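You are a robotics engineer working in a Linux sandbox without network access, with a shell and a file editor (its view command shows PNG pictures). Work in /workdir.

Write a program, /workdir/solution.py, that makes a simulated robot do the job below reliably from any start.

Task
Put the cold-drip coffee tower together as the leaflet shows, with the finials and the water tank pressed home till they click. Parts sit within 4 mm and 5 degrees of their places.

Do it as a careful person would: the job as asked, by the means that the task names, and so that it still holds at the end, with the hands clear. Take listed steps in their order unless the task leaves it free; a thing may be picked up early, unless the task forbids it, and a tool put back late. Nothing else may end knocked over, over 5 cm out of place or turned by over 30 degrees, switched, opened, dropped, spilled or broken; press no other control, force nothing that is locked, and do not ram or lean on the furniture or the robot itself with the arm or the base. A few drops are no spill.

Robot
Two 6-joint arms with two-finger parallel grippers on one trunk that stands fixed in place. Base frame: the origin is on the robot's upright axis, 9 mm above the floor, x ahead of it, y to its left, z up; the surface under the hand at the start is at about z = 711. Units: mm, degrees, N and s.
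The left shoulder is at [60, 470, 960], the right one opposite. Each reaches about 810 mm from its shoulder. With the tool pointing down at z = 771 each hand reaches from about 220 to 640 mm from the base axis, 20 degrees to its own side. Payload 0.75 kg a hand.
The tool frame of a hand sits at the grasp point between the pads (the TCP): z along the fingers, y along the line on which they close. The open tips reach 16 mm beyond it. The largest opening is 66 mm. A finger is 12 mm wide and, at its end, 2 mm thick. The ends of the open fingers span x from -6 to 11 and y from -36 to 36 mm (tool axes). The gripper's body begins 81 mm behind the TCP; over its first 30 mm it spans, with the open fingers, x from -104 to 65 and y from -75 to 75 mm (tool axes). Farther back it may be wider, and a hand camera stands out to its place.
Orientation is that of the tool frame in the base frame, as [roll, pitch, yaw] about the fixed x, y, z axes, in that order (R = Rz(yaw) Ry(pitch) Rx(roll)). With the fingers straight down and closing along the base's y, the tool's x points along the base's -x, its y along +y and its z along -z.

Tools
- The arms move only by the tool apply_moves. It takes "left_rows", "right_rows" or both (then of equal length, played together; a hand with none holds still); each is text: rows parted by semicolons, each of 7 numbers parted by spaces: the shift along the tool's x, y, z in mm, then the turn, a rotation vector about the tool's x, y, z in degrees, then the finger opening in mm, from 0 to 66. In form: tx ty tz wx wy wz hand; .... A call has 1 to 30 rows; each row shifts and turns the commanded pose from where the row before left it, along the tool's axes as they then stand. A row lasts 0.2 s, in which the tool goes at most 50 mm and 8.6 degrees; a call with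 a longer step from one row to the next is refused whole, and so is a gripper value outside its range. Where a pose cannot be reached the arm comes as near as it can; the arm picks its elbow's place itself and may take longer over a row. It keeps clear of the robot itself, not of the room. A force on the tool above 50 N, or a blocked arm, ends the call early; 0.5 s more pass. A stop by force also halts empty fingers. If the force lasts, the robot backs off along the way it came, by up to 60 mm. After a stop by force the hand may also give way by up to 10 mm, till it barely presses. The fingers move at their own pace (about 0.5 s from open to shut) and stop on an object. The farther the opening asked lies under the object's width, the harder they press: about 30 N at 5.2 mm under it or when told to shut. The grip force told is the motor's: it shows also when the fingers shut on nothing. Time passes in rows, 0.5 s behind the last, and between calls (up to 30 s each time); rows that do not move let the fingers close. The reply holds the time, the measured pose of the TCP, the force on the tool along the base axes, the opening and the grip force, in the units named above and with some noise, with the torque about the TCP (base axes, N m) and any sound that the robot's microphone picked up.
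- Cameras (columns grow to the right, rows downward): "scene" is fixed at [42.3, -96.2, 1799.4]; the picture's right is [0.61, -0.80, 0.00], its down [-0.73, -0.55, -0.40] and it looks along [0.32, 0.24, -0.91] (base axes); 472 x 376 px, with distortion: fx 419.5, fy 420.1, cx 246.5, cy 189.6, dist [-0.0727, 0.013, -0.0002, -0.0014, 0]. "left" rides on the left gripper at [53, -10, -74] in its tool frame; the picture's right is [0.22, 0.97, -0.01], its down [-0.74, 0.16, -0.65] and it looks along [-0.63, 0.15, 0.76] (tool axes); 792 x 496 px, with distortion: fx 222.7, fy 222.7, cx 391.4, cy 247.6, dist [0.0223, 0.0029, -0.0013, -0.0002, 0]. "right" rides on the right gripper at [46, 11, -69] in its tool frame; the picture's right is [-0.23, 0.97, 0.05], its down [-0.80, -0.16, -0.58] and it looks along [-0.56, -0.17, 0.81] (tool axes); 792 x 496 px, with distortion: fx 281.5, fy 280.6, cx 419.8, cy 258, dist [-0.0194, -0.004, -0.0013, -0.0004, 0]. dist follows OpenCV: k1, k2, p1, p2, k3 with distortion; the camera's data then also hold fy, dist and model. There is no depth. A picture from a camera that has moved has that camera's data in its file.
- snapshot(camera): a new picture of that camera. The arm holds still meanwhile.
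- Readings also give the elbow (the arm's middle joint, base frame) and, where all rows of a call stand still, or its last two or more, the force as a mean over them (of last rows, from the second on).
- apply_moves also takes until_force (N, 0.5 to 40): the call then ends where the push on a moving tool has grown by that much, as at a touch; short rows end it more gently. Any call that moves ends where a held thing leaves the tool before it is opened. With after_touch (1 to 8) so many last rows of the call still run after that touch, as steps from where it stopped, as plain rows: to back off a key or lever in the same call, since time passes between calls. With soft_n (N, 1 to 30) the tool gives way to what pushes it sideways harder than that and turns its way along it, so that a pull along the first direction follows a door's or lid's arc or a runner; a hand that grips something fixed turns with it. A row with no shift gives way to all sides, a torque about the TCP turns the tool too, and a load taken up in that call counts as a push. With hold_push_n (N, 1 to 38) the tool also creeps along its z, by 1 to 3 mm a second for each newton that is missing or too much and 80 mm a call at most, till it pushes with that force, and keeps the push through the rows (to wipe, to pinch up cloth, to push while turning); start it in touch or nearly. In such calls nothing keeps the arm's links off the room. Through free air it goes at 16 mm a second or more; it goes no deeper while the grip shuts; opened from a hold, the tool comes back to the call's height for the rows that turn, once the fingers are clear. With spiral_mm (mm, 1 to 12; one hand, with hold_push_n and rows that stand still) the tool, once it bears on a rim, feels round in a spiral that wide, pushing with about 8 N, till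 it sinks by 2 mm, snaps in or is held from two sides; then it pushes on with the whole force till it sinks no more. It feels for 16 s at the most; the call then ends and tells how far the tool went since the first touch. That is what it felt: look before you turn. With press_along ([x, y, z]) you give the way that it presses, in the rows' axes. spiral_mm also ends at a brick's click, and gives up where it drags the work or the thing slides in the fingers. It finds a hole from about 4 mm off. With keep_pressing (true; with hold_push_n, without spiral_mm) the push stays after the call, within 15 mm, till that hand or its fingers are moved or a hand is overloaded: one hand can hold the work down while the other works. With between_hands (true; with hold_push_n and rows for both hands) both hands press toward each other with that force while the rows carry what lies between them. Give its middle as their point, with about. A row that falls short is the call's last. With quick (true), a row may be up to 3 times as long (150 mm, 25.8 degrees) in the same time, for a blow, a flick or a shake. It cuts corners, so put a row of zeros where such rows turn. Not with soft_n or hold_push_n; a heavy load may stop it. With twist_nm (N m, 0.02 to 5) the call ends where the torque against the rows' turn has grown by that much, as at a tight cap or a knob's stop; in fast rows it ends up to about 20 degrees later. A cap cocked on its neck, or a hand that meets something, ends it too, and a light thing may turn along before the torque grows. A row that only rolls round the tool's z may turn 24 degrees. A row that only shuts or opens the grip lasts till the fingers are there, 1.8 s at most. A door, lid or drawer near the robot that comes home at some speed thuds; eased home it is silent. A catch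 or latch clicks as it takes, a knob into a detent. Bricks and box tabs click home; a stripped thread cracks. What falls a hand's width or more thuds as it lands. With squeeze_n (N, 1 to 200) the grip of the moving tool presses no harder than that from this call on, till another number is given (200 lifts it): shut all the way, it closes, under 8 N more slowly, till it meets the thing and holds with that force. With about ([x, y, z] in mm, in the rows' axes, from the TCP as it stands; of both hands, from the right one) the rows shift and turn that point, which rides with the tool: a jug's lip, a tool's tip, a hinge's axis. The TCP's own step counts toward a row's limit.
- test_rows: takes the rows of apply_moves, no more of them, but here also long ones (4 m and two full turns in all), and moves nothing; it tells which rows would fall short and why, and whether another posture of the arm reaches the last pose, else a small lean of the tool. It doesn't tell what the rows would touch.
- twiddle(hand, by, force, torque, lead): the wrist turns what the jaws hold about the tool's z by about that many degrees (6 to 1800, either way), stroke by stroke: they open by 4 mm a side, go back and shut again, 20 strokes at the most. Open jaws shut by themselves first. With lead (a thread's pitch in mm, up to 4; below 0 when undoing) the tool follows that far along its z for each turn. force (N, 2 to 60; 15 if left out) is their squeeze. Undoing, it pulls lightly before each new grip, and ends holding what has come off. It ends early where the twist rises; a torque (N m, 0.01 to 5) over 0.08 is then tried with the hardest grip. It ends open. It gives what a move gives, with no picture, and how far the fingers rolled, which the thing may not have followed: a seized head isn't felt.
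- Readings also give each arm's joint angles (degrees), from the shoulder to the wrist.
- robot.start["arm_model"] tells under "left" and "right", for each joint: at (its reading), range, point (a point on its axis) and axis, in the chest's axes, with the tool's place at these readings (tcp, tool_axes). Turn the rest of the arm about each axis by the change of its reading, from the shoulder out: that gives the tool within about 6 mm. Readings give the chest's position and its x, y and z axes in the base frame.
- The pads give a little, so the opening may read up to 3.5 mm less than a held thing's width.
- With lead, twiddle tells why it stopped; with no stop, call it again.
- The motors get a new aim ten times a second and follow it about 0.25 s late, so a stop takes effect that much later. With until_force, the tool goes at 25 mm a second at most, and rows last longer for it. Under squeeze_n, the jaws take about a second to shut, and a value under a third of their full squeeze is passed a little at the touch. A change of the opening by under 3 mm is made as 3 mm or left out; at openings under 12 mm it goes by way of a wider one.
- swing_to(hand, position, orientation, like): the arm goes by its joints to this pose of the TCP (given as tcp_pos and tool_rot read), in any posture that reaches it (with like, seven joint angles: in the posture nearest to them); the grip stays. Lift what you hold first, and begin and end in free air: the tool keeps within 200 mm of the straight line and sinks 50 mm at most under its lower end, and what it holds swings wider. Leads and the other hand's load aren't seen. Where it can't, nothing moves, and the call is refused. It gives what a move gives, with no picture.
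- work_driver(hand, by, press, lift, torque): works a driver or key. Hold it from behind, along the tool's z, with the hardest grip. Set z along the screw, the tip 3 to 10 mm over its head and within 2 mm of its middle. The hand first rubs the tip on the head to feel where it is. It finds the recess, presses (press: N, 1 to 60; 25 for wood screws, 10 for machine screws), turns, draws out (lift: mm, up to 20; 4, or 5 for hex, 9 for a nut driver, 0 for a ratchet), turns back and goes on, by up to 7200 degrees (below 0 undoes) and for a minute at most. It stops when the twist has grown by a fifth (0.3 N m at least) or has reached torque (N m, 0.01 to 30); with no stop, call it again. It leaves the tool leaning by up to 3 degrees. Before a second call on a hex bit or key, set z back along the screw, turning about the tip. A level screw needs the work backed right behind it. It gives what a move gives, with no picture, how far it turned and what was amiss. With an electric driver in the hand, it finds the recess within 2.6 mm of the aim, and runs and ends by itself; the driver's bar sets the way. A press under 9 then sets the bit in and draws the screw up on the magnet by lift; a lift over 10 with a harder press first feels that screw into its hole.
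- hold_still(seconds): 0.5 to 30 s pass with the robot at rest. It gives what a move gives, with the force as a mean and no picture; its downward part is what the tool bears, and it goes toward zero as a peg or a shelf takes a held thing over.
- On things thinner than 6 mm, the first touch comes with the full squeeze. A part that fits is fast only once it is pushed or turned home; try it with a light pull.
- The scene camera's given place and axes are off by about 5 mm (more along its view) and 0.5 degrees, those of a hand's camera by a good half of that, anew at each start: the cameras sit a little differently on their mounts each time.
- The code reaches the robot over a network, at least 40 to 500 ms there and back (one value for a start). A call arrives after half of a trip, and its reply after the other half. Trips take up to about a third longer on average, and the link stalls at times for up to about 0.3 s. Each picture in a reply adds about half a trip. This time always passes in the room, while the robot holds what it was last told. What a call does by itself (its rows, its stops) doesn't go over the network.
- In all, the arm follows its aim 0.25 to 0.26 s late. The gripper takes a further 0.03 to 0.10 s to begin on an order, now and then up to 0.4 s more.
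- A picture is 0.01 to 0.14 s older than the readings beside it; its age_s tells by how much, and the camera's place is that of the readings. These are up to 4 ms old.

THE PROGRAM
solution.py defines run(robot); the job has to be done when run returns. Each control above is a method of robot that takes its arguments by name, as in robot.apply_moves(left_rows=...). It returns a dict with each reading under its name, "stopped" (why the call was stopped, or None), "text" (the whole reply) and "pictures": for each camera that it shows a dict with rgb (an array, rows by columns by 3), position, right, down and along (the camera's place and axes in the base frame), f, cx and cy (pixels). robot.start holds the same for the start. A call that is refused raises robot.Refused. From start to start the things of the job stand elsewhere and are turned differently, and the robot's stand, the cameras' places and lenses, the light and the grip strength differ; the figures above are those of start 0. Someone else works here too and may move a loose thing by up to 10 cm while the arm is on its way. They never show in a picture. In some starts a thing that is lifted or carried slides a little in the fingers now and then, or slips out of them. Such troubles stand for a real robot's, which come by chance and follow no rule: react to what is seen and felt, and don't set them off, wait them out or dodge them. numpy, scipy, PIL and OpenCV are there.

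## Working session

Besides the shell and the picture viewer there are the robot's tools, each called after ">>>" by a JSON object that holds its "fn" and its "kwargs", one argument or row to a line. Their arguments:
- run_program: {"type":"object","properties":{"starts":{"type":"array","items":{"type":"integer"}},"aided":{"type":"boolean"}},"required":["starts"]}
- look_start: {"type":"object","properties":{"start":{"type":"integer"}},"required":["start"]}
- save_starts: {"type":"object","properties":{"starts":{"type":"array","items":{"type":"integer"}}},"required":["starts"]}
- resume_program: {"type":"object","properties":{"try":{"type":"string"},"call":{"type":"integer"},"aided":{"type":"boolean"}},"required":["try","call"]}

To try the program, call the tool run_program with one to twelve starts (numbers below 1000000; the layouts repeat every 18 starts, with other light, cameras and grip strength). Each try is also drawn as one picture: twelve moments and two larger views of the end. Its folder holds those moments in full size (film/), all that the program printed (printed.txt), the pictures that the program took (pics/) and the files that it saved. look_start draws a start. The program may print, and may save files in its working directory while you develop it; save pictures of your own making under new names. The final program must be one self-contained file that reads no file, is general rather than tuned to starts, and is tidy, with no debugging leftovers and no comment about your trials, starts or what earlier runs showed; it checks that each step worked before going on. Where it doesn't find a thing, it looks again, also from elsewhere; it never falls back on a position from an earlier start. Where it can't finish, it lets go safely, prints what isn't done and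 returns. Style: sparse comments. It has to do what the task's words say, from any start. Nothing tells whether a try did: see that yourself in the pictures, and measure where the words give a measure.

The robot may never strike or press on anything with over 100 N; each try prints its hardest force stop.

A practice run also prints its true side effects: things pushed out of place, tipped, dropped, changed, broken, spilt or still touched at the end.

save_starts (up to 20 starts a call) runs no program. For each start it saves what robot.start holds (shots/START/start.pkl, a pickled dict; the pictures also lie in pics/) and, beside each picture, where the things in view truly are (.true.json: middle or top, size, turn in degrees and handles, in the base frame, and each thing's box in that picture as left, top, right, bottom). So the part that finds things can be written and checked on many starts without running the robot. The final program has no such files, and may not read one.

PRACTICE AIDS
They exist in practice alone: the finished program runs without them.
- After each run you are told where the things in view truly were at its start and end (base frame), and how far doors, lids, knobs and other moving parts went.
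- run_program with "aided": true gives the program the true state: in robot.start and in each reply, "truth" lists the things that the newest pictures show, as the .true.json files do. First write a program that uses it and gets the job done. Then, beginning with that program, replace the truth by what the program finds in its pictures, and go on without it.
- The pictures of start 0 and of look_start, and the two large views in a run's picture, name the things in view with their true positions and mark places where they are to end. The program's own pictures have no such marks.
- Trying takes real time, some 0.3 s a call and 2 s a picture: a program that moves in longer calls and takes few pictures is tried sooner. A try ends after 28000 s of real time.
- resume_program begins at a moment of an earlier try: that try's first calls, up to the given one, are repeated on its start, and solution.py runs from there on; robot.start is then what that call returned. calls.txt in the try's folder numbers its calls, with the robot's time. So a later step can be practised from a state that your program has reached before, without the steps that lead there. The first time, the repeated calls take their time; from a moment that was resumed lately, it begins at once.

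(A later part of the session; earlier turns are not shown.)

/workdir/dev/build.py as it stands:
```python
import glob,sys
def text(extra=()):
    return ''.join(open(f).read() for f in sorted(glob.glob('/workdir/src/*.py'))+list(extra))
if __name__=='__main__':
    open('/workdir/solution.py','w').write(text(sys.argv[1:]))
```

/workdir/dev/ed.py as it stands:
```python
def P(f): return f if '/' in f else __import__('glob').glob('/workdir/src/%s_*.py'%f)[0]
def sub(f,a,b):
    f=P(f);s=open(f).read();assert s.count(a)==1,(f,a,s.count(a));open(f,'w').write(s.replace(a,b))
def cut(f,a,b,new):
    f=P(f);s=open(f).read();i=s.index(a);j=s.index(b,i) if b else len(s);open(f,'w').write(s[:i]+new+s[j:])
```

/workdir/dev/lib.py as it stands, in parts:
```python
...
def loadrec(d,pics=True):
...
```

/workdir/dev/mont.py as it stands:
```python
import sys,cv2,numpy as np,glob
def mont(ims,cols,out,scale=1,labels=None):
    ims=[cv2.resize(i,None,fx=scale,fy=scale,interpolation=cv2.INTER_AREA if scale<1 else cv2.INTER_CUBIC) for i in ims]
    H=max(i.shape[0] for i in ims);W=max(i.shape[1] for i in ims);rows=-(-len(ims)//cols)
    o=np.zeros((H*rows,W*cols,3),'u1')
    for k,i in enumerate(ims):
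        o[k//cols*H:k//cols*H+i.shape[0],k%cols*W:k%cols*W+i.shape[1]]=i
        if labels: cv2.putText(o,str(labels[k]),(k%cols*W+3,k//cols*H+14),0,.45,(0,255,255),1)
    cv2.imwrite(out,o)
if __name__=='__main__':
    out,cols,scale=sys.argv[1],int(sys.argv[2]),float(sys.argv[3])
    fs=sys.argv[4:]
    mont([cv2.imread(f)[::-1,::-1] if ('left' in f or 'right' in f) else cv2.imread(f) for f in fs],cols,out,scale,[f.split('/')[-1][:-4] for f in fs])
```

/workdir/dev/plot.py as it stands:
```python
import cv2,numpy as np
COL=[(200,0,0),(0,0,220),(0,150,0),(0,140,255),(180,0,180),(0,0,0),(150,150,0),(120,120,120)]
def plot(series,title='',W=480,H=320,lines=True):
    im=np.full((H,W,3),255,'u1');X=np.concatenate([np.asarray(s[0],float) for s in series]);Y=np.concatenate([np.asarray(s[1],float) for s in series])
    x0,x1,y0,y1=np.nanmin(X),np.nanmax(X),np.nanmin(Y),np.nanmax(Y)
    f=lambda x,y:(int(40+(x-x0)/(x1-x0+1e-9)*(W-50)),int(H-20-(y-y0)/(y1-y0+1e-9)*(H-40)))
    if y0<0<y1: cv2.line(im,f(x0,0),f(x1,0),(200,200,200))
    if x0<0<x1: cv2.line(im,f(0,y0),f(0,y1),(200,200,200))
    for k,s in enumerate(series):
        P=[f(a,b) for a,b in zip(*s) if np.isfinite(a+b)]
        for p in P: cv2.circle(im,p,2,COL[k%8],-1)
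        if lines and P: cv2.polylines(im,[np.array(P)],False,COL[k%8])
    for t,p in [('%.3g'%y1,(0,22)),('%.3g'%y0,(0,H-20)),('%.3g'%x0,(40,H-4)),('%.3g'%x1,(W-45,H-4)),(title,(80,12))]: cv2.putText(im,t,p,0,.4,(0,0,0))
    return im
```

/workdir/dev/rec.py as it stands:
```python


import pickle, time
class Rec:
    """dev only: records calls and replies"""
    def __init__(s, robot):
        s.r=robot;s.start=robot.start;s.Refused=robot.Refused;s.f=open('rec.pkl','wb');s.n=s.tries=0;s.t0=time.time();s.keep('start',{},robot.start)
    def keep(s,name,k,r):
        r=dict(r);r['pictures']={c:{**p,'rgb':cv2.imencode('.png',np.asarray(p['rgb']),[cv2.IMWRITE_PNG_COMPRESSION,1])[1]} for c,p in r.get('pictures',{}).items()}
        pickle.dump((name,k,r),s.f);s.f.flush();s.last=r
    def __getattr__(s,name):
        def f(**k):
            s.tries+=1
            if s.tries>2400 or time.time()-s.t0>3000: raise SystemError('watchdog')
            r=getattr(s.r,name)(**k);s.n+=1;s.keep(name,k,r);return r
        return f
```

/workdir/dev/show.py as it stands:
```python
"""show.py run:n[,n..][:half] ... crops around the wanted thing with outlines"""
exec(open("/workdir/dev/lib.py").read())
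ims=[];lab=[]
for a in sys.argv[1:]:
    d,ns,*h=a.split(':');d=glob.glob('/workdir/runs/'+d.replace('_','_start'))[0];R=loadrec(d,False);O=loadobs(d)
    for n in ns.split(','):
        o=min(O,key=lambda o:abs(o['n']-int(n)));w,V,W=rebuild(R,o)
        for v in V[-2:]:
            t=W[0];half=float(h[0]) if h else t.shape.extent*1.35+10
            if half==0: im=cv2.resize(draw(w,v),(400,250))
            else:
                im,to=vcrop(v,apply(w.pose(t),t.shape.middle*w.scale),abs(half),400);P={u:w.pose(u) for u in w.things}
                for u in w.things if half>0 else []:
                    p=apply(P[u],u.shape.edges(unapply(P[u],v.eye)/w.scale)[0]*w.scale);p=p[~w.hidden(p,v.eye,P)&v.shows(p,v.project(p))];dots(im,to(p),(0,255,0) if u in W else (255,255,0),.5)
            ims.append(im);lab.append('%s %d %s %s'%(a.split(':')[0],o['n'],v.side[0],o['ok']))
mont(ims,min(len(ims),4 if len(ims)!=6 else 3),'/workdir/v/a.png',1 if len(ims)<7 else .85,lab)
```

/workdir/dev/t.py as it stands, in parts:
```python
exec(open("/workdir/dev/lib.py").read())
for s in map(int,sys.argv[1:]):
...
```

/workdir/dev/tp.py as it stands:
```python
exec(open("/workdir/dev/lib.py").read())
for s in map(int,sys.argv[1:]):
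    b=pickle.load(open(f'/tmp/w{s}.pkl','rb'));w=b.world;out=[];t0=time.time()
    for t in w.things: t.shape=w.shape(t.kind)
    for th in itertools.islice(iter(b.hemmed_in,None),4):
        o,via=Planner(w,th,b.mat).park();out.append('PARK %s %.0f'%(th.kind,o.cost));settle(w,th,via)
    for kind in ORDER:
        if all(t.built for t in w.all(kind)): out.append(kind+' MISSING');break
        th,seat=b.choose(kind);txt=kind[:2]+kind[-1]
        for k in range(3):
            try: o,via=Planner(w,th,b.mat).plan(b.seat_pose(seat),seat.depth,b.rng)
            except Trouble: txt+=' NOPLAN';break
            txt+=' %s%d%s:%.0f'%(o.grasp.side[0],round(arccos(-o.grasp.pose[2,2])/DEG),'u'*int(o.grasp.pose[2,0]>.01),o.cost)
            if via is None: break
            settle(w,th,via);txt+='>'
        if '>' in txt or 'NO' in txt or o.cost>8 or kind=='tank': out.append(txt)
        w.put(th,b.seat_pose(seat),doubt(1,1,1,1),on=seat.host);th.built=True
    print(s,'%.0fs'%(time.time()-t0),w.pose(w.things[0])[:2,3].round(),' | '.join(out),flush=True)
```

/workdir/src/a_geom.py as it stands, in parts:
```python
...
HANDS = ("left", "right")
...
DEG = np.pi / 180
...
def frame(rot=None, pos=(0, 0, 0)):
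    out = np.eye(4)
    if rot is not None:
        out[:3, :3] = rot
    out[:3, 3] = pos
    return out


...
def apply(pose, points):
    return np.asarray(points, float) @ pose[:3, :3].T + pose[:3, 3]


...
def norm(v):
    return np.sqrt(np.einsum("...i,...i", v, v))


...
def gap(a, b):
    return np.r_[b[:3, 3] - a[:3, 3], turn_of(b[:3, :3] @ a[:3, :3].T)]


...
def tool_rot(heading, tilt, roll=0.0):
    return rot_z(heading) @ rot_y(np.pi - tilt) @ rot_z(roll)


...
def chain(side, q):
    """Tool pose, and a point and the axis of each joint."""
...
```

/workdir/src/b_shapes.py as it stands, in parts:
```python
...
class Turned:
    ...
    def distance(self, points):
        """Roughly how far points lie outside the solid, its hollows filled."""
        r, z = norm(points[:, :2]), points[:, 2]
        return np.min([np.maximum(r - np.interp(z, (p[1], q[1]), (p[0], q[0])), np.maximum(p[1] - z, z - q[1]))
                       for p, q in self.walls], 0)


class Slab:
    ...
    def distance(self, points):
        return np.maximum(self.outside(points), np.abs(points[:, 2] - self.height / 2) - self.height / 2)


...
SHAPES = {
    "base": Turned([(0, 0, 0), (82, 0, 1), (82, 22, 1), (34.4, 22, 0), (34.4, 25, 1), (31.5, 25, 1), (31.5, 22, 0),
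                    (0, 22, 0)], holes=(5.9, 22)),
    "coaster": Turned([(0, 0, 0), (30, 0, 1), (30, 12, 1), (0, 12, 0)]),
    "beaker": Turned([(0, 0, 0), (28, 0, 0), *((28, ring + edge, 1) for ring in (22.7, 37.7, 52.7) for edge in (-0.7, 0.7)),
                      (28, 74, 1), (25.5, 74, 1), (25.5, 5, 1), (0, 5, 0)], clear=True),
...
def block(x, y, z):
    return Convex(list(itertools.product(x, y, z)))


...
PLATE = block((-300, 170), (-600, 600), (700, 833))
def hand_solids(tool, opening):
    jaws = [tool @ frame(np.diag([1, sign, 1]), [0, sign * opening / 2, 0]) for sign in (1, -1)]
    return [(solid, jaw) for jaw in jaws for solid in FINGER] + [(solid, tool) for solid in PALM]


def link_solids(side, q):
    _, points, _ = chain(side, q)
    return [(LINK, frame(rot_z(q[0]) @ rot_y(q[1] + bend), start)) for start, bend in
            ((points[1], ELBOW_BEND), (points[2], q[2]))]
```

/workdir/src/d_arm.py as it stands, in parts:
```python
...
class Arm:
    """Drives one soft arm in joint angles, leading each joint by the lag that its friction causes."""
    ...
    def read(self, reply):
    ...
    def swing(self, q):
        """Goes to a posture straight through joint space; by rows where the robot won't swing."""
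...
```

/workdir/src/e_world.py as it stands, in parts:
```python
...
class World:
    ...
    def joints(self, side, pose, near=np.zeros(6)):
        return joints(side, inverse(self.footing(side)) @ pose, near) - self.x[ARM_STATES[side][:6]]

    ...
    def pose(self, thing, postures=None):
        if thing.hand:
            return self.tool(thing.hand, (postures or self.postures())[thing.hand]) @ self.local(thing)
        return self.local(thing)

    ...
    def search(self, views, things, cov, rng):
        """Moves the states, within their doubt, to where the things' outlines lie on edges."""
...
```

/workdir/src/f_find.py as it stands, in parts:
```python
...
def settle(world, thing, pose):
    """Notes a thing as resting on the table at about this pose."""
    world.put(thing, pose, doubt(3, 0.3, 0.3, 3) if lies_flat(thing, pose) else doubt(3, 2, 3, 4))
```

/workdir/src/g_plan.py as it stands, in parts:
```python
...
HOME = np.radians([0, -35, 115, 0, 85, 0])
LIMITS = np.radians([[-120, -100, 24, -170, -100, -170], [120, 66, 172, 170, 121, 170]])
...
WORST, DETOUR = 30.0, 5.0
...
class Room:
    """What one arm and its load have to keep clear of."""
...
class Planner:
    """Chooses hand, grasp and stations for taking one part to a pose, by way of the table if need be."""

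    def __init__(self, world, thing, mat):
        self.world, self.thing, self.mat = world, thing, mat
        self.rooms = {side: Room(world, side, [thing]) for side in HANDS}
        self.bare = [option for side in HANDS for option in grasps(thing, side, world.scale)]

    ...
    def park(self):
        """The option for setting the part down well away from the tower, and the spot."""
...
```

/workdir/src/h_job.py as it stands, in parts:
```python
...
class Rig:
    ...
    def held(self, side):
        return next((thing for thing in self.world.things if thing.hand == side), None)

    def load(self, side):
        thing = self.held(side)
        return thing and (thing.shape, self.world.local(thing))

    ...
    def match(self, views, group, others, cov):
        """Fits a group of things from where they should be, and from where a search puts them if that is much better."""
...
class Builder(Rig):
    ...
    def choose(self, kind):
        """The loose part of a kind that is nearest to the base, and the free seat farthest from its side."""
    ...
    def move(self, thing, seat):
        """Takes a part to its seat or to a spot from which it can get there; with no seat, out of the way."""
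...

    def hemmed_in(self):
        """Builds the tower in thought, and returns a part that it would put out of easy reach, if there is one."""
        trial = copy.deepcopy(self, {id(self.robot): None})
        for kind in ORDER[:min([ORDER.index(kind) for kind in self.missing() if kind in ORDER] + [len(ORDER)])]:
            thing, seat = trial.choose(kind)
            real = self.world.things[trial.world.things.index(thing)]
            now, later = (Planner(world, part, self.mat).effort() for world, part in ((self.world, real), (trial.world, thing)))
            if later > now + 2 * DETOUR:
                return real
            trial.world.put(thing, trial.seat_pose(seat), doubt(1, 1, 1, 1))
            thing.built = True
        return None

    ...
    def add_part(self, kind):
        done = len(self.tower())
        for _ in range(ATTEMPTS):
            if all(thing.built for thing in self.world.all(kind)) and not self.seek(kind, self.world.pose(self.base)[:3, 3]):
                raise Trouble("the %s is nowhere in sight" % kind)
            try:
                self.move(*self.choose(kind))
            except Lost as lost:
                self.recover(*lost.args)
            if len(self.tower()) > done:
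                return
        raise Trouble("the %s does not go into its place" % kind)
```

```bash
cd /workdir/dev && export OMP_NUM_THREADS=1 OPENBLAS_NUM_THREADS=1 && python3 - <<'E'
exec(open('/workdir/dev/ed.py').read())
sub('g','''    def __init__(self, world, thing, mat):
        self.world, self.thing, self.mat = world, thing, mat
        self.rooms = {side: Room(world, side, [thing]) for side in HANDS}''','''    def __init__(self, world, thing, mat, without=None):
        self.world, self.thing, self.mat = world, thing, mat
        self.rooms = {side: Room(world, side, [thing, without]) for side in HANDS}''')
sub('h','''    def hemmed_in(self):''','''    def in_the_way(self, thing):
        """The loose neighbour that keeps the hands off a part, if there is one."""
        world, blocker = self.world, None
        bound = 0 if thing.hand else Planner(world, thing, self.mat).effort() - 2 * DETOUR
        for near in world.things * (bound > 0):
            if near.kind in SHAPES and not near.built and 0 < norm(gap(world.pose(near), world.pose(thing))[:2]) < 200:
                effort = Planner(world, thing, self.mat, near).effort()
                if effort < bound and Planner(world, near, self.mat).effort() < WORST:
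                    blocker, bound = near, effort
        return blocker

    def hemmed_in(self):''')
sub('h','world.things * (bound > 0)','world.things if bound > 0 else []')
sub('h','''                self.move(*self.choose(kind))
''','''                thing, seat = self.choose(kind)
                blocker = self.held("left") or self.held("right") or self.in_the_way(thing) or thing
                self.move(blocker, seat if blocker is thing else None)
''')
sub('/workdir/dev/tp.py',"""        for k in range(3):
""","""        bl=b.in_the_way(th)
        if bl: o,via=Planner(w,bl,b.mat).park();out.append('BLOCK %s %.0f'%(bl.kind,o.cost));settle(w,bl,via)
        for k in range(3):
""")
sub('/workdir/dev/rec.py','>3000','>4500')
E
(timeout 550 python3 tp.py 0 1 2 3 4 5 > /tmp/a.txt 2>&1 &  timeout 550 python3 tp.py 6 7 8 9 10 11 > /tmp/b.txt 2>&1; wait); grep -h -E "BLOCK|NOPLAN|Error" /tmp/a.txt /tmp/b.txt; cd .. && python3 dev/build.py dev/rec.py dev/e2.py
```

```text
3 14s [351.   3.] BLOCK tank 9 | tak l70:2
```

>>> {"fn": "run_program", "kwargs": {
  "starts": [1,8,2,0],
  "aided": true
}}

```text
start 1: the program ran to its end; ended at 1044 s after 872 calls; force stops 0; side effects: cd tank is still touched; picture: runs/017_start1/film.png
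truly, at the start (base frame, mm): tower base middle [411.0, 17.0, 732.0], turned -88.0 degrees; cork coaster middle [404.0, -382.0, 725.0], turned -139.0 degrees; coffee beaker middle [334.0, 333.0, 755.0], turned -111.0 degrees; long tower post middle [570.0, 254.0, 804.0], turned -101.0 degrees; short tower post middle [456.0, 185.0, 784.0], turned -82.0 degrees; long tower post middle [561.0, 203.0, 804.0], turned -101.0 degrees; short tower post middle [472.0, 220.0, 784.0], turned -101.0 degrees; long tower post middle [551.0, 152.0, 804.0], turned -101.0 degrees; short tower post middle [482.0, 271.0, 784.0], turned -101.0 degrees; filter shelf middle [403.0, -240.0, 724.0], turned -115.0 degrees; valve shelf middle [249.0, -175.0, 724.0], turned -87.0 degrees; grounds cup middle [264.0, 90.0, 752.0], turned 18.0 degrees; steel sieve middle [345.0, 177.0, 741.0], turned 21.0 degrees; drip spreader middle [523.0, -246.0, 728.0], turned 78.0 degrees; drip valve middle [320.0, 410.0, 743.0], turned -168.0 degrees; tank lid middle [282.0, -368.0, 733.0], turned 81.0 degrees
truly, at the end (base frame, mm): tower base middle [411.0, 17.0, 732.0], turned -88.0 degrees; cork coaster middle [411.0, 18.0, 747.0], turned 160.0 degrees; coffee beaker middle [411.0, 18.0, 789.0], turned 142.0 degrees; long tower post middle [378.0, 70.0, 802.0], turned -114.0 degrees; short tower post middle [473.0, 20.0, 912.0], turned -142.0 degrees; long tower post middle [382.0, -37.0, 802.0], turned -174.0 degrees; short tower post middle [381.0, -37.0, 912.0], turned 169.0 degrees; long tower post middle [473.0, 19.0, 802.0], turned -144.0 degrees; short tower post middle [378.0, 69.0, 912.0], turned -171.0 degrees; filter shelf middle [403.0, 31.0, 852.0], turned 31.0 degrees; valve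 shelf middle [404.0, 4.0, 950.0], turned 152.0 degrees; grounds cup middle [412.0, 17.0, 872.0], turned 78.0 degrees; drip spreader middle [412.0, 17.0, 907.0], turned 64.0 degrees; drip valve middle [412.0, 18.0, 953.0], turned -167.0 degrees; tank lid middle [282.0, -368.0, 733.0], turned 81.0 degrees; brass finial middle [381.0, -37.0, 964.0], turned -93.0 degrees
17 the left arm is blocked

start 8: the program ran to its end; ended at 262 s after 210 calls; force stops 0; side effects: cd low1 is still touched; picture: runs/017_start8/film.png
truly, at the start (base frame, mm): tower base middle [337.0, -19.0, 726.0], turned -101.0 degrees; cork coaster middle [468.0, -399.0, 720.0], turned -109.0 degrees; coffee beaker middle [281.0, 181.0, 750.0], turned -166.0 degrees; long tower post middle [459.0, 248.0, 798.0], turned -84.0 degrees; short tower post middle [381.0, 135.0, 779.0], turned -84.0 degrees; long tower post middle [464.0, 197.0, 798.0], turned -84.0 degrees; short tower post middle [367.0, 173.0, 779.0], turned -87.0 degrees; long tower post middle [470.0, 145.0, 798.0], turned -84.0 degrees; short tower post middle [361.0, 225.0, 779.0], turned -85.0 degrees; filter shelf middle [456.0, -239.0, 719.0], turned -65.0 degrees; valve shelf middle [315.0, -287.0, 719.0], turned 114.0 degrees; grounds cup middle [389.0, 411.0, 747.0], turned -74.0 degrees; steel sieve middle [563.0, -354.0, 735.0], turned -24.0 degrees; drip spreader middle [383.0, -477.0, 722.0], turned 51.0 degrees; drip valve middle [674.0, 271.0, 738.0], turned 79.0 degrees; tank lid middle [531.0, 55.0, 728.0], turned -146.0 degrees
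truly, at the end (base frame, mm): tower base middle [337.0, -20.0, 726.0], turned -101.0 degrees; cork coaster middle [337.0, -20.0, 742.0], turned -123.0 degrees; coffee beaker middle [337.0, -20.0, 784.0], turned 138.0 degrees; long tower post middle [459.0, 248.0, 798.0], turned -84.0 degrees; short tower post middle [381.0, 135.0, 779.0], turned -84.0 degrees; long tower post middle [465.0, 198.0, 817.0], turned -79.0 degrees; short tower post middle [367.0, 173.0, 779.0], turned -87.0 degrees; long tower post middle [398.0, -32.0, 796.0], turned -141.0 degrees; short tower post middle [361.0, 225.0, 779.0], turned -85.0 degrees; filter shelf middle [456.0, -239.0, 719.0], turned -65.0 degrees; valve shelf middle [315.0, -287.0, 719.0], turned 114.0 degrees; grounds cup middle [389.0, 411.0, 747.0], turned -74.0 degrees; steel sieve middle [563.0, -354.0, 735.0], turned -24.0 degrees; drip spreader middle [383.0, -477.0, 722.0], turned 51.0 degrees; drip valve middle [674.0, 271.0, 738.0], turned 79.0 degrees; tank lid middle [531.0, 55.0, 728.0], turned -146.0 degrees
3 the long post is not seen in the hand

start 2: the program ran to its end; ended at 629 s after 524 calls; force stops 0; side effects: none; picture: runs/017_start2/film.png
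truly, at the start (base frame, mm): tower base middle [358.0, -9.0, 736.0], turned -114.0 degrees; cork coaster middle [282.0, -406.0, 729.0], turned -99.0 degrees; coffee beaker middle [397.0, 463.0, 759.0], turned 164.0 degrees; long tower post middle [535.0, 260.0, 808.0], turned -99.0 degrees; short tower post middle [430.0, 171.0, 788.0], turned -99.0 degrees; long tower post middle [527.0, 209.0, 808.0], turned -99.0 degrees; short tower post middle [446.0, 235.0, 788.0], turned -93.0 degrees; long tower post middle [518.0, 157.0, 808.0], turned -99.0 degrees; short tower post middle [439.0, 288.0, 788.0], turned -116.0 degrees; filter shelf middle [370.0, -201.0, 728.0], turned 114.0 degrees; valve shelf middle [236.0, -227.0, 728.0], turned -97.0 degrees; grounds cup middle [265.0, 165.0, 756.0], turned 29.0 degrees; steel sieve middle [562.0, 40.0, 745.0], turned 110.0 degrees; drip spreader middle [171.0, -364.0, 732.0], turned -31.0 degrees; drip valve middle [345.0, 367.0, 747.0], turned -82.0 degrees; tank lid middle [585.0, -398.0, 737.0], turned 127.0 degrees
truly, at the end (base frame, mm): tower base middle [358.0, -9.0, 736.0], turned -114.0 degrees; long tower post middle [352.0, 53.0, 806.0], turned -124.0 degrees; short tower post middle [430.0, 171.0, 788.0], turned -99.0 degrees; long tower post middle [307.0, -45.0, 806.0], turned 176.0 degrees; short tower post middle [446.0, 235.0, 788.0], turned -93.0 degrees; long tower post middle [415.0, -35.0, 806.0], turned -169.0 degrees; short tower post middle [439.0, 288.0, 788.0], turned -116.0 degrees; filter shelf middle [345.0, -19.0, 855.0], turned 126.0 degrees; valve shelf middle [236.0, -227.0, 728.0], turned -97.0 degrees; grounds cup middle [357.0, -9.0, 875.0], turned 110.0 degrees; steel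 sieve middle [356.0, -8.0, 885.0], turned 100.0 degrees; drip spreader middle [171.0, -364.0, 732.0], turned -31.0 degrees; drip valve middle [345.0, 367.0, 747.0], turned -82.0 degrees; tank lid middle [585.0, -398.0, 737.0], turned 127.0 degrees; brass finial middle [431.0, -361.0, 732.0], turned 11.0 degrees; brass finial middle [488.0, -306.0, 732.0], turned -134.0 degrees
8 the spreader does not go into its place

start 0: the simulator could not run this start; take another
```

```bash
cd /workdir/runs && ls 017_start0 | head -30 | tr '\n' ' '; tail -3 017_start0/log.txt; echo; grep -v -E "^\S+ +(inch|glide|obs|near|in hand|searched|press)" 017_start1/log.txt | tail -42 | cut -c1-170
```

```text
601/722   grip 35.1 of 33.7 [ 0.8 -0.   0.5 -0.3  0.1  0.4]
622/747   at 0 [-0.1  0.  -0.2  0.  -0.4 -0.5]
624/747   seen at [ 0.1 -0.2 -0.4 -0.  -0.3 -0.1]
629/752   end [ 0.2 -0.5 -0.8 -0.2 -0.2  0.1]
629/752 saved 13
629/752 FINIAL right lean 30  cost 6.2
645/774   grip 17.2 of 18.0 [ 0.7  0.   0.9 -0.2  0.7  0.2]
668/799   at 0 [ 0.6  0.3  1.8  0.6 -0.1 -0.1]
678/808   end [ 0.4  0.   0.2  0.7 -1.1  0. ]
678/808 saved 14
678/808 FINIAL right lean 30  cost 4.4
691/826   grip 17.0 of 18.0 [ 0.7 -0.7  1.  -0.1 -0.3  0.3]
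715/853   at 0 [ 0.3  1.3  2.3  0.9 -0.4  0.1]
724/862   end [ 0.   0.4  0.   0.7 -0.7 -0. ]
724/862 saved 15
724/862 FINIAL right lean 20  cost 4.1
737/879   grip 16.8 of 18.0 [ 0.3 -0.2  0.6  0.1  0.1 -0.1]
758/904   at 0 [ 0.4  1.1  5.6  0.7 -0.4 -0.2]
771/917   end [-0.1  0.6 -0.   0.8 -0.9 -0. ]
771/917 saved 16
771/917 VALVE left lean 20  cost 1.8
785/935   grip 33.2 of 33.6 [ 0.1 -0.9 -0.4  0.2  0.1 -0.4]
788/940   WIDTH 0.0
788/940   LOST valve [435.8 242.9 907.3] left heard: thud heard: snap
810/940   found valve [338.5 290.3 735.4] 0.0
810/940 VALVE left lean 50  cost 4.8
823/986   grip 33.2 of 33.6 [-0.4 -0.6  0.4  0.2 -0.  -0. ]
846/1013   at 0 [0.7 0.1 0.1 0.1 0.1 0.3]
848/1013   seen at [0.6 0.1 0.2 0.3 0.  0. ]
853/1018   end [ 0.8  0.3  0.2  0.5 -0.1 -0. ]
853/1018 saved 17
853/1018 TANK left lean 90  cost 4.3
865/1036   grip 56.1 of 56.0 [-0.4  0.8 -0.5  0.2 -0.1  0.1]
867/1038   refused it found no way there; nothing moved [-4.2 50.  61.1  0.4 71.1 33.1] [-71.6   4.7  77.3 -93.3 -74.2  98.1]
867/1038   swing STOP None [ -67.5  -45.3   16.2  -93.7 -145.3   65. ]
867/1038   refused it found no way there; nothing moved [-4.2 50.  61.1  0.4 71.1 33.1] [-71.8 -13.6 115.  -87.8 -74.7  77.8]
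867/1038   swing STOP None [ -67.7  -63.6   53.9  -88.1 -145.8   44.7]
868/1043   refused it found no way there; nothing moved [ -4.3   3.5 111.6   0.4  67.3  32.9] [-71.6  30.5  81.5 -84.8 -75.3  67. ]
868/1043   swing STOP None [ -67.3   26.9  -30.1  -85.2 -142.6   34.1]
868/1043   refused it found no way there; nothing moved [ -4.3   3.5 111.6   0.4  67.3  32.9] [-71.6  26.8  75.6 -87.4 -74.5  76.8]
868/1043   swing STOP None [ -67.2   23.3  -36.   -87.8 -141.8   43.9]
868/1043 TROUBLE the left arm is blockedls: cannot access '017_start0': No such file or directory
tail: cannot open '017_start0/log.txt' for reading: No such file or directory
```

```bash
cd /workdir/runs && tail -24 017_start8/log.txt | cut -c1-150; echo;  sed -n '/saved 8/,$p' 017_start2/log.txt | head -30 | cut -c1-150
```

```text
192/236     searched 0.66 0.68
192/236   obs long post 0.94 tower 0.66 
192/236   in hand [ 0.9  0.4 -0.5 -0.1  0.7 -0.4]
192/236   seen at [ 0.3  0.1  0.7 -0.3 -0.4 -0. ]
194/240     glide [-0.6  0.1 -1.7  0.3  0.4  0. ] [ 0.2 -0.2 -2.1] 
197/240     searched 0.80 0.80
197/240   obs long post 1.02 tower 0.80 
197/240   end [ 0.3  0.3  0.4  0.1  0.2 -0. ]
197/240 saved 3
197/240 LONG POST left lean 20  cost 1.1
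202/240   obs long post 1.07 tower 1.00 
202/240    near short post 0.30/92 tank 0.29/23
203/251     glide [-0.6  0.1 -2.3  0.1  0.   0.2] [ 0.8 -0.5  1.5] 
204/251   obs long post 1.08 tower 1.00 
204/251    near
205/255     glide [ 0.  -0.5  0.3  0.  -0.   0.1] [0.8 0.5 1.9] 
206/256       inch [-0.5  0.7 -6.1] step 5.1 owed 0.9 [ 0.4 -1.   1.9] 
207/257       inch [-0.2  0.5 -2.7] step 3.0 owed 0.3 [ 0.3 -1.   1.4] 
208/258       inch [ 0.1 -0.1 -0.1] step 2.2 owed -0.2 [ 1.  -0.2  0.5] 
209/259   grip 18.4 of 19.9 [ 0.1 -0.2  0.1  0.   0.  -0. ]
210/262     glide [-0.4  0.5  0.4 -0.1  0.4  0.4] [ 0.8 -0.7 -3.2] 
210/262   WIDTH 6.5
210/262   LOST long post [464.6 196.3 852.1] left  
210/262 TROUBLE the long post is not seen in the hand

453/548 saved 8
453/548 SPREADER right lean 40 up cost 7.1
457/548   obs spreader 1.37 tower 1.00 
457/548    near
458/557     glide [28.2 -0.1  9.1  0.1 -0.6 -0.2] [ 3.7 -0.1 -2.7] 
459/557   obs spreader 1.07 tower 1.00 
459/557    near
460/559       inch [-28.3   0.1 -29.5] step 6.0 owed 6.0 [ 2.3  0.5 -3. ] 
461/561     glide [28.2  9.1  3.8  1.1 -0.6  0. ] [-2.  -0.5 -1.5] 
461/561 SPREADER right lean 40 up cost 6.8
464/561   obs spreader 1.33 tower 1.00 
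464/561    near
465/565     glide [28.2  1.   9.9  0.2 -0.5 -0. ] [ 2.   1.2 -2.9] 
466/565   obs spreader 1.05 tower 1.00 
466/565    near
467/566       inch [-27.9  -0.6 -30.3] step 6.0 owed 6.0 [ 2.7  0.9 -3.3] 
468/568     glide [28.5  8.1  3.7  1.  -0.4 -0.1] [-1.8  0.4 -2.3] 
468/568 SPREADER right lean 40 up cost 6.7
471/568   obs spreader 1.36 tower 1.00 
471/568    near
472/572     glide [29.   1.   9.3  0.2 -0.6 -0.2] [ 3.5  1.2 -2.9] 
473/572   obs spreader 1.12 tower 1.00 
473/572    near
474/574       inch [-28.8  -0.6 -29.7] step 6.0 owed 6.0 [ 3.3  0.8 -1.8] 
475/576     glide [28.9  8.9  4.6  1.  -0.4  0.2] [-1.6  0.2 -2.3] 
475/576 SPREADER right lean 40 up cost 6.6
478/576   obs spreader 1.39 tower 1.00 
478/576    near
479/580     glide [28.6  0.3  9.2  0.  -0.3  0.3] [ 2.7  0.1 -2.5] 
480/580   obs spreader 1.09 tower 1.00 
```

```bash
cd /workdir/dev && export OMP_NUM_THREADS=1 OPENBLAS_NUM_THREADS=1 && python3 show.py 017_8:203,210:90 017_2:455,458:90
```

```text
(no output)
```

View /workdir/v/a.png

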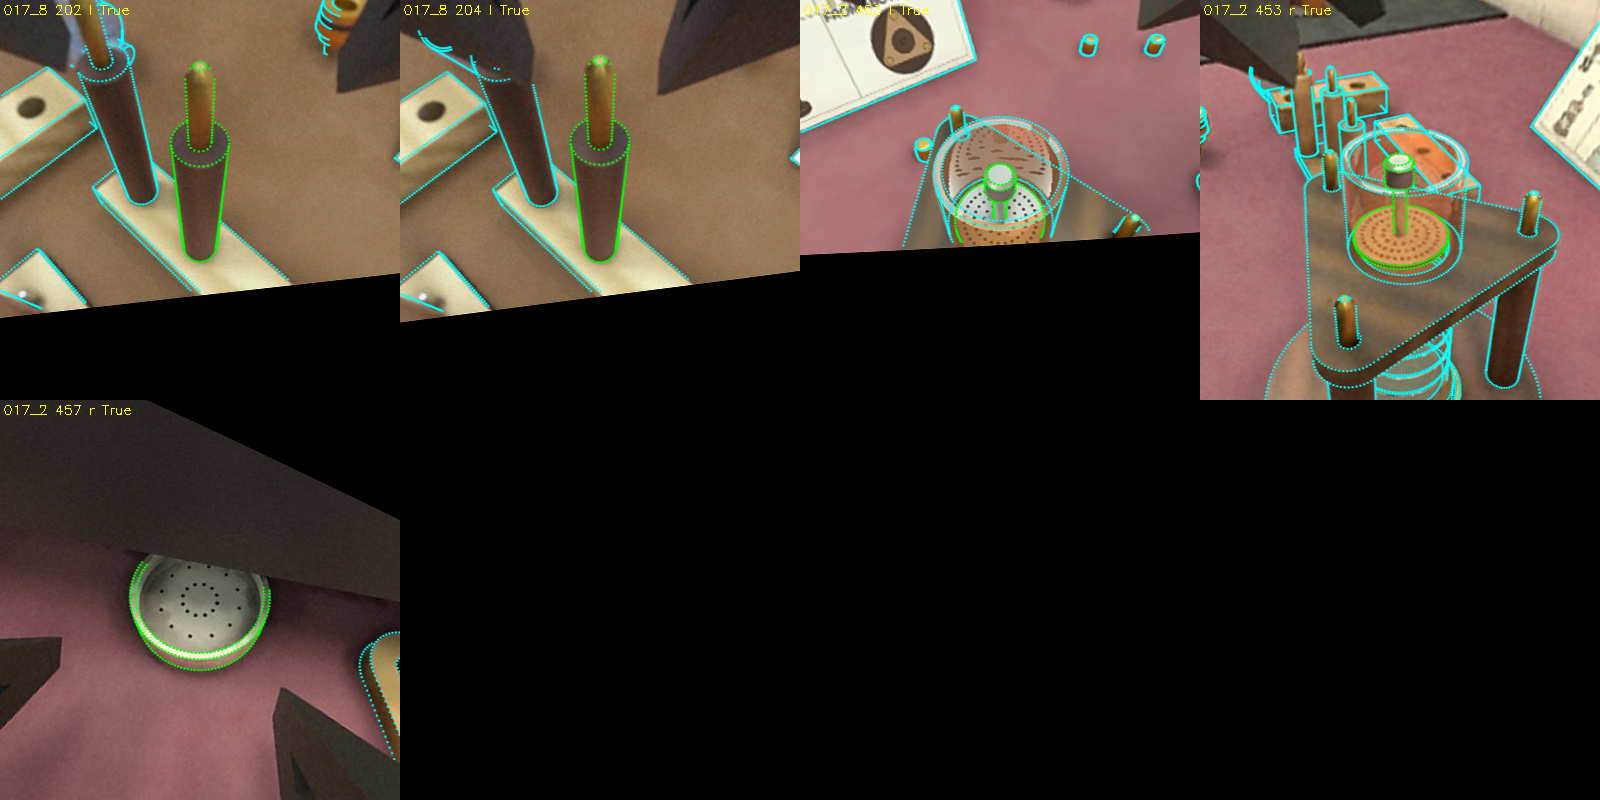

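```bash
cd /workdir/dev && export OMP_NUM_THREADS=1 OPENBLAS_NUM_THREADS=1 && cat > t4.py <<'E'
exec(open("/workdir/dev/lib.py").read())
R=loadrec('../runs/017_start2',False)
class Ro: start=R[0][2]
a=Arm(Ro,'right')
print(R[458][2]['text'][:900])
for n in (456,458,460,461):
    a.read(R[n][2]);S=hand_solids(a.pose,a.width)+link_solids('right',a.q)
    print(n,R[n][0],a.pose[:3,3],a.pose[:3,2],a.pose[:3,0],a.q/DEG,[round(PLATE.distance(apply(p,s.cloud)).min()) for s,p in S])
import re
C=collections.Counter()
for d in glob.glob('../runs/01[4-7]_*'):
    for n,k,r in loadrec(d,False):
        for l in r.get('text','').splitlines():
            if not re.match(r'(left_|right_|time_s|chest|heard|picture|New pic)',l): C[re.sub(r'[-\d.]+','#',l)[:230]]+=1
for k,v in C.most_common(25): print(v,k)
E
python3 t4.py
```

```text
time_s: 557.8
left_tcp_pos: [284.2, 469.4, 1099.6]
left_tool_rot: [-179.8, 15.3, 180.0]
left_force: [2.8, 0.4, 1.4]
left_torque: [-0.01, -0.13, -0.04]
left_grip_width: 65.5
left_grip_force: 0.0
left_joint angles: [0.0, -35.1, 0.0, 115.0, 0.2, 84.8, -0.1]
left_elbow: [-64.2, 470.1, 1240.0]
right_tcp_pos: [194.1, -367.7, 779.9]
right_tool_rot: [-178.3, -42.6, 179.5]
right_force: [3.7, -0.1, -2.7]
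right_torque: [-0.02, 0.09, 0.04]
right_grip_width: 65.8
right_grip_force: 0.0
right_joint angles: [21.7, 25.1, 0.0, 133.7, 14.8, 62.9, 9.7]
right_elbow: [228.0, -403.0, 1207.0]
right hand out of reach, approached as far as the arm can: row 4 (row 4: the arm would meet the robot's body; short by 7.0 mm and 0.0 degrees)
right joints allow a turn about the tool's z of: [0.0, 0.0]
chest position: [0.0, -0.1, 960.1]
chest axes: [[1.0, 0.0, 0.0], [0.0, 1.0, 0.0], [0.0, 0.0, 1.0]]
456 hold_still [ 231.3 -368.3  784.8] [-0.68 -0.03 -0.73] [-0.73  0.01  0.68] [ 19.2   27.14 126.21  12.34  68.57  10.07] [46, 76, 89, 47, 77, 90, 94, 57, 143, 106, 86, 141]
458 apply_moves [ 194.1 -367.7  779.9] [-0.68 -0.02 -0.74] [-0.74  0.01  0.68] [ 21.68  25.01 133.78  14.83  62.93   9.71] [9, 39, 52, 10, 40, 53, 57, 33, 106, 69, 86, 113]
460 apply_moves [ 194.  -367.7  779.9] [-0.68 -0.02 -0.74] [-0.74  0.01  0.68] [ 21.69  25.   133.8   14.84  62.91   9.71] [9, 39, 52, 10, 40, 53, 57, 33, 106, 69, 86, 113]
461 apply_moves [ 257.2 -359.1  789.1] [-0.67 -0.01 -0.74] [-0.74 -0.01  0.67] [ 18.93  28.77 120.38  12.42  72.28   9.96] [72, 102, 114, 73, 103, 116, 119, 82, 169, 131, 86, 154]
1959 left joints allow a turn about the tool's z of: [#, #]
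1669 taken
1279 right joints allow a turn about the tool's z of: [#, #]
20 right hand out of reach, approached as far as the arm can: row # (row #: the arm would meet the robot's body; short by # mm and # degrees)
12 stops so far: #, the hardest at # N
2 stopped (left hand): the held thing left the tool; the commanded pose is now the measured one
1 stopped (left hand): the force on the tool passed its limit at # N (the readings are from after the stop); the commanded pose is now the measured one
```

```bash
cd /workdir && cat > dev/e4.py <<'E'

import re
def run(robot):
    robot=Rec(robot);out=[]
    for side,y in (('right',-360),('right',-100),('left',330)):
        a=Arm(robot,side);a.read(robot.last if 'left_force' in robot.last else robot.hold_still(seconds=.5));a.swing(HOME)
        for tilt,roll in ((-20,180),(-40,180),(-55,180),(-70,180),(-20,0),(-40,0),(-55,0),(0,0),(0,180),(-30,90)):
            if y!=-360 and tilt!=-40: continue
            P=frame(tool_rot(0,tilt*DEG,(roll-180)*DEG),[290,y,800]);q=joints(side,P,HOME)
            if (q<LIMITS[0]).any() or (q>LIMITS[1]+.15).any(): out.append((side,y,tilt,roll,'lim',q/DEG));continue
            a.swing(q)
            for z in (800,770,740,725):
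                C=chain(side,a.aim)[0];rows=[]
                for d in [np.r_[265,y,z]-C[:3,3]]+[np.r_[-5,0,0]]*29:
                    rows.append(' '.join('%.2f'%v for v in (*(d@C[:3,:3]),0,0,0,66)))
                r=robot.test_rows(**{side+'_rows':';'.join(rows)})
                out.append((side,y,tilt,roll,z,C,r['text']))
        a.swing(HOME)
    pickle.dump(out,open('probe.pkl','wb'))
E
python3 dev/build.py dev/rec.py dev/e4.py
```

```text
(no output)
```

>>> {"fn": "run_program", "kwargs": {
  "starts": [8],
  "aided": true
}}

```text
start 8: the program ran to its end; ended at 45 s after 71 calls; force stops 0; side effects: none; picture: runs/018_start8/film.png
truly, at the start (base frame, mm): tower base middle [337.0, -19.0, 726.0], turned -101.0 degrees; cork coaster middle [468.0, -399.0, 720.0], turned -109.0 degrees; coffee beaker middle [281.0, 181.0, 750.0], turned -166.0 degrees; long tower post middle [459.0, 248.0, 798.0], turned -84.0 degrees; short tower post middle [381.0, 135.0, 779.0], turned -84.0 degrees; long tower post middle [464.0, 197.0, 798.0], turned -84.0 degrees; short tower post middle [367.0, 173.0, 779.0], turned -87.0 degrees; long tower post middle [470.0, 145.0, 798.0], turned -84.0 degrees; short tower post middle [361.0, 225.0, 779.0], turned -85.0 degrees; filter shelf middle [456.0, -239.0, 719.0], turned -65.0 degrees; valve shelf middle [315.0, -287.0, 719.0], turned 114.0 degrees; grounds cup middle [389.0, 411.0, 747.0], turned -74.0 degrees; steel sieve middle [563.0, -354.0, 735.0], turned -24.0 degrees; drip spreader middle [383.0, -477.0, 722.0], turned 51.0 degrees; drip valve middle [674.0, 271.0, 738.0], turned 79.0 degrees; tank lid middle [531.0, 55.0, 728.0], turned -146.0 degrees
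truly, at the end (base frame, mm): tower base middle [337.0, -19.0, 726.0], turned -101.0 degrees; cork coaster middle [468.0, -399.0, 720.0], turned -109.0 degrees; coffee beaker middle [281.0, 181.0, 750.0], turned -166.0 degrees; long tower post middle [459.0, 248.0, 798.0], turned -84.0 degrees; short tower post middle [381.0, 135.0, 779.0], turned -84.0 degrees; long tower post middle [464.0, 197.0, 798.0], turned -84.0 degrees; short tower post middle [367.0, 173.0, 779.0], turned -87.0 degrees; long tower post middle [470.0, 145.0, 798.0], turned -84.0 degrees; short tower post middle [361.0, 225.0, 779.0], turned -85.0 degrees; filter shelf middle [456.0, -239.0, 719.0], turned -65.0 degrees; valve shelf middle [315.0, -287.0, 719.0], turned 114.0 degrees; grounds cup middle [389.0, 411.0, 747.0], turned -74.0 degrees; steel sieve middle [563.0, -354.0, 735.0], turned -24.0 degrees; drip spreader middle [383.0, -477.0, 722.0], turned 51.0 degrees; drip valve middle [674.0, 271.0, 738.0], turned 79.0 degrees; tank lid middle [531.0, 55.0, 728.0], turned -146.0 degrees
```

```bash
cd /workdir/dev && python3 - <<'E'
import pickle
o=pickle.load(open('../runs/018_start8/probe.pkl','rb'))
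print(len(o));print(o[0][-1][:1200]);print([e for e in o if e[4]=='lim'])
E
```

```text
53
right hand would fall short: row 17, 18, 19, 20, 21, 22, 23, 24, 25, 26, 27, 28, 29, 30 (row 17: the arm would meet the robot's body; short by 5.0 mm and 0.0 degrees; no clear posture reaches the last pose from here)
[('right', -360, -55, 0, 'lim', array([  15.61474434,   38.37601127,  105.84807208,   12.737881  ,
         89.7632333 , -170.94623265]))]
```

```bash
cd /workdir/dev && export OMP_NUM_THREADS=1 OPENBLAS_NUM_THREADS=1 && cat > t4.py <<'E'
exec(open("/workdir/dev/lib.py").read())
import re
o=pickle.load(open('../runs/018_start8/probe.pkl','rb'))
for e in o:
    if e[4]=='lim': continue
    side,y,tilt,roll,z,C,t=e
    m=re.search(r'\(row (\d+): (.*?); short by ([\d.]+)',t)
    if not m: print(e[:5],t[:80]);continue
    x=265-5*(int(m[1])-1)+float(m[3]);P=frame(C[:3,:3],[x,y,z]);q=joints(side,P,HOME)
    S=hand_solids(P,66)+link_solids(side,q);thin=block((-300,170),(-600,600),(823,833))
    print(side[0],y,tilt,roll,z,'x',x,m[2][-22:],[round(PLATE.distance(apply(p,s.cloud)).min()) for s,p in S[:3]+S[6:10]],[round(np.hypot(*(apply(p,s.cloud)[:,[0,2]]-[170,828]).T).min()) for s,p in S[:3]+S[6:10]])
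E
python3 t4.py
```

```text
r -360 -20 180 800 x 190.0  meet the robot's body [10, 17, 27, 44, 38, 73, 68] [17, 24, 41, 60, 48, 94, 88]
r -360 -20 180 770 x 189.0  meet the robot's body [9, 14, 25, 22, 12, 72, 43] [25, 15, 25, 33, 20, 77, 60]
r -360 -20 180 740 x 209.0  meet the robot's body [29, 34, 45, 40, -2, 92, 40] [60, 47, 52, 40, 2, 92, 48]
r -360 -20 180 725 x 211.0  meet the robot's body [31, 36, 47, 42, 0, 94, 42] [74, 59, 59, 46, 6, 95, 43]
r -360 -40 180 800 x 195.0  meet the robot's body [11, 38, 50, 54, 43, 104, 70] [31, 40, 57, 74, 62, 110, 102]
r -360 -40 180 770 x 190.0  meet the robot's body [6, 33, 45, 49, 25, 99, 59] [37, 34, 45, 53, 36, 99, 77]
r -360 -40 180 740 x 178.0  meet the robot's body [-6, 21, 33, 37, 3, 87, 47] [53, 40, 47, 38, 5, 90, 51]
r -360 -40 180 725 x 178.0  meet the robot's body [-6, 21, 33, 37, -1, 87, 47] [67, 53, 56, 44, 4, 95, 47]
r -360 -55 180 800 x 195.0  meet the robot's body [9, 48, 63, 74, 51, 118, 91] [30, 49, 66, 84, 72, 119, 112]
r -360 -55 180 770 x 194.0  meet the robot's body [8, 47, 62, 73, 40, 117, 90] [50, 51, 64, 73, 54, 118, 96]
r -360 -55 180 740 x 165.0  meet the robot's body [-21, 18, 33, 44, 11, 88, 61] [56, 45, 53, 47, 13, 99, 61]
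r -360 -55 180 725 x 159.0  meet the robot's body [-19, 12, 27, 38, 5, 82, 55] [69, 56, 62, 50, 9, 102, 55]
r -360 -70 180 800 x 195.0  meet the robot's body [8, 56, 74, 90, 65, 126, 113] [30, 56, 74, 94, 81, 126, 121]
r -360 -70 180 770 x 195.0  meet the robot's body [8, 56, 74, 90, 65, 126, 113] [56, 64, 78, 90, 71, 132, 114]
r -360 -70 180 740 x 154.0  meet the robot's body [-33, 15, 33, 49, 24, 85, 72] [62, 54, 63, 59, 24, 111, 73]
r -360 -70 180 725 x 142.0  meet the robot's body [-30, 3, 21, 37, 12, 73, 60] [75, 64, 71, 61, 19, 113, 66]
r -360 -20 0 800 x 186.0  meet the robot's body [5, 19, 26, 44, 56, 68, 65] [5, 28, 36, 58, 64, 78, 86]
r -360 -20 0 770 x 189.0  meet the robot's body [7, 7, 15, 21, 59, 38, 43] [7, 7, 16, 31, 59, 51, 58]
r -360 -20 0 740 x 203.0  meet the robot's body [21, 21, 29, 31, 73, 18, 26] [36, 34, 36, 31, 79, 27, 38]
r -360 -20 0 725 x 204.0  meet the robot's body [22, 22, 30, 32, 74, 10, 27] [49, 47, 42, 36, 84, 16, 30]
r -360 -40 0 800 x 190.0  meet the robot's body [7, 30, 39, 49, 79, 64, 71] [19, 43, 50, 71, 79, 91, 99]
r -360 -40 0 770 x 186.0  meet the robot's body [3, 26, 35, 45, 75, 47, 52] [24, 26, 35, 50, 77, 65, 74]
r -360 -40 0 740 x 176.0  meet the robot's body [-7, 16, 25, 35, 65, 29, 42] [33, 33, 38, 36, 81, 37, 47]
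r -360 -40 0 725 x 171.0  meet the robot's body [-12, 11, 20, 30, 60, 16, 37] [45, 43, 44, 38, 86, 22, 38]
r -360 0 0 800 x 210.0  meet the robot's body [12, 18, 23, 45, 57, 63, 73] [17, 25, 32, 51, 71, 71, 78]
r -360 0 0 770 x 240.0  meet the robot's body [39, 39, 44, 39, 87, 33, 43] [39, 39, 45, 45, 89, 40, 54]
r -360 0 0 740 x 271.0  meet the robot's body [70, 70, 75, 70, 118, 3, 55] [78, 78, 75, 70, 118, 9, 59]
r -360 0 0 725 x 287.0  meet the robot's body [86, 86, 91, 86, 134, -12, 70] [100, 98, 93, 86, 134, 3, 72]
r -360 0 180 800 x 195.0  meet the robot's body [9, 9, 25, 46, 34, 67, 74] [13, 15, 31, 51, 39, 84, 79]
r -360 0 180 770 x 205.0  meet the robot's body [19, 11, 19, 16, 4, 53, 44] [28, 12, 19, 22, 9, 68, 49]
r -360 0 180 740 x 245.0  meet the robot's body [59, 51, 59, 45, 5, 93, 35] [78, 62, 59, 46, 7, 94, 40]
r -360 0 180 725 x 245.0  meet the robot's body [59, 51, 59, 45, 5, 93, 35] [88, 71, 60, 45, 6, 93, 36]
r -360 -30 90 800 x 215.0  meet the robot's body [6, 25, 38, 58, 50, 72, 76] [10, 37, 56, 78, 69, 102, 106]
r -360 -30 90 770 x 215.0  meet the robot's body [6, 12, 21, 39, 50, 72, 63] [14, 13, 31, 51, 53, 83, 84]
r -360 -30 90 740 x 213.0  meet the robot's body [4, 10, 19, 15, 48, 70, 61] [22, 21, 21, 25, 50, 71, 66]
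r -360 -30 90 725 x 211.0  meet the robot's body [2, 8, 17, 13, 46, 68, 59] [32, 28, 27, 14, 54, 68, 60]
r -100 -40 180 800 x 195.0  meet the robot's body [11, 38, 50, 54, 43, 104, 70] [30, 40, 57, 74, 62, 110, 102]
r -100 -40 180 770 x 190.0  meet the robot's body [6, 33, 45, 49, 25, 99, 59] [37, 34, 45, 53, 36, 99, 77]
r -100 -40 180 740 x 178.0  meet the robot's body [-6, 21, 33, 37, 2, 87, 47] [53, 40, 47, 38, 5, 90, 51]
r -100 -40 180 725 x 178.0  meet the robot's body [-6, 21, 33, 37, -1, 87, 47] [67, 52, 56, 43, 3, 95, 47]
r -100 -40 0 800 x 190.0  meet the robot's body [7, 30, 38, 48, 78, 64, 70] [19, 42, 49, 70, 79, 90, 98]
r -100 -40 0 770 x 187.0  meet the robot's body [4, 27, 35, 45, 75, 47, 52] [25, 27, 35, 50, 77, 65, 73]
r -100 -40 0 740 x 176.0  meet the robot's body [-7, 16, 24, 34, 64, 28, 41] [33, 33, 38, 35, 79, 35, 46]
r -100 -40 0 725 x 171.0  meet the robot's body [-12, 11, 19, 29, 59, 16, 36] [45, 44, 43, 36, 85, 21, 36]
l 330 -40 180 800 x 195.0  meet the robot's body [11, 38, 50, 54, 43, 104, 70] [30, 40, 56, 74, 62, 110, 102]
l 330 -40 180 770 x 190.0  meet the robot's body [6, 33, 45, 49, 24, 99, 59] [38, 34, 45, 53, 36, 99, 77]
l 330 -40 180 740 x 178.0  meet the robot's body [-6, 21, 33, 37, 2, 87, 47] [53, 40, 47, 38, 5, 90, 51]
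l 330 -40 180 725 x 178.0  meet the robot's body [-6, 21, 33, 37, -2, 87, 47] [67, 53, 56, 43, 3, 95, 47]
l 330 -40 0 800 x 190.0  meet the robot's body [7, 31, 39, 49, 79, 64, 70] [19, 43, 50, 71, 80, 91, 99]
l 330 -40 0 770 x 186.0  meet the robot's body [3, 27, 35, 45, 75, 47, 52] [24, 27, 35, 50, 77, 66, 74]
l 330 -40 0 740 x 176.0  meet the robot's body [-7, 17, 25, 35, 65, 29, 42] [32, 32, 38, 36, 81, 37, 48]
l 330 -40 0 725 x 171.0  meet the robot's body [-12, 12, 20, 30, 60, 16, 37] [44, 43, 43, 38, 87, 23, 38]
```

```bash
cd /workdir/dev && export OMP_NUM_THREADS=1 OPENBLAS_NUM_THREADS=1 && python3 - <<'E'
import pickle,glob,numpy as np
for d in sorted(glob.glob('../runs/*_start2')+glob.glob('../runs/*_start0')):
    try: r=pickle.load(open(d+'/rec.pkl','rb'))[2]
    except Exception: continue
    if 'truth' in r: print(d,[(t['name'][-4:],np.round(t['centre']).tolist()) for t in r['truth'] if t['name'] in('tower base','drip spreader')])
E
ls ../shots | tr '\n' ' '
```

```text
../runs/008_start0 [('base', [432.0, 189.0, 724.0]), ('ader', [311.0, -159.0, 720.0])]
../runs/008_start2 [('base', [342.0, -107.0, 736.0]), ('ader', [212.0, -490.0, 732.0])]
../runs/016_start0 [('base', [432.0, 189.0, 724.0]), ('ader', [311.0, -159.0, 720.0])]
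../runs/016_start2 [('base', [342.0, -107.0, 736.0]), ('ader', [212.0, -490.0, 732.0])]
../runs/017_start2 [('base', [358.0, -9.0, 736.0]), ('ader', [171.0, -364.0, 732.0])]
0 1 10 11 13 14 15 16 17 2 3 4 5 6 7 8 9 
```

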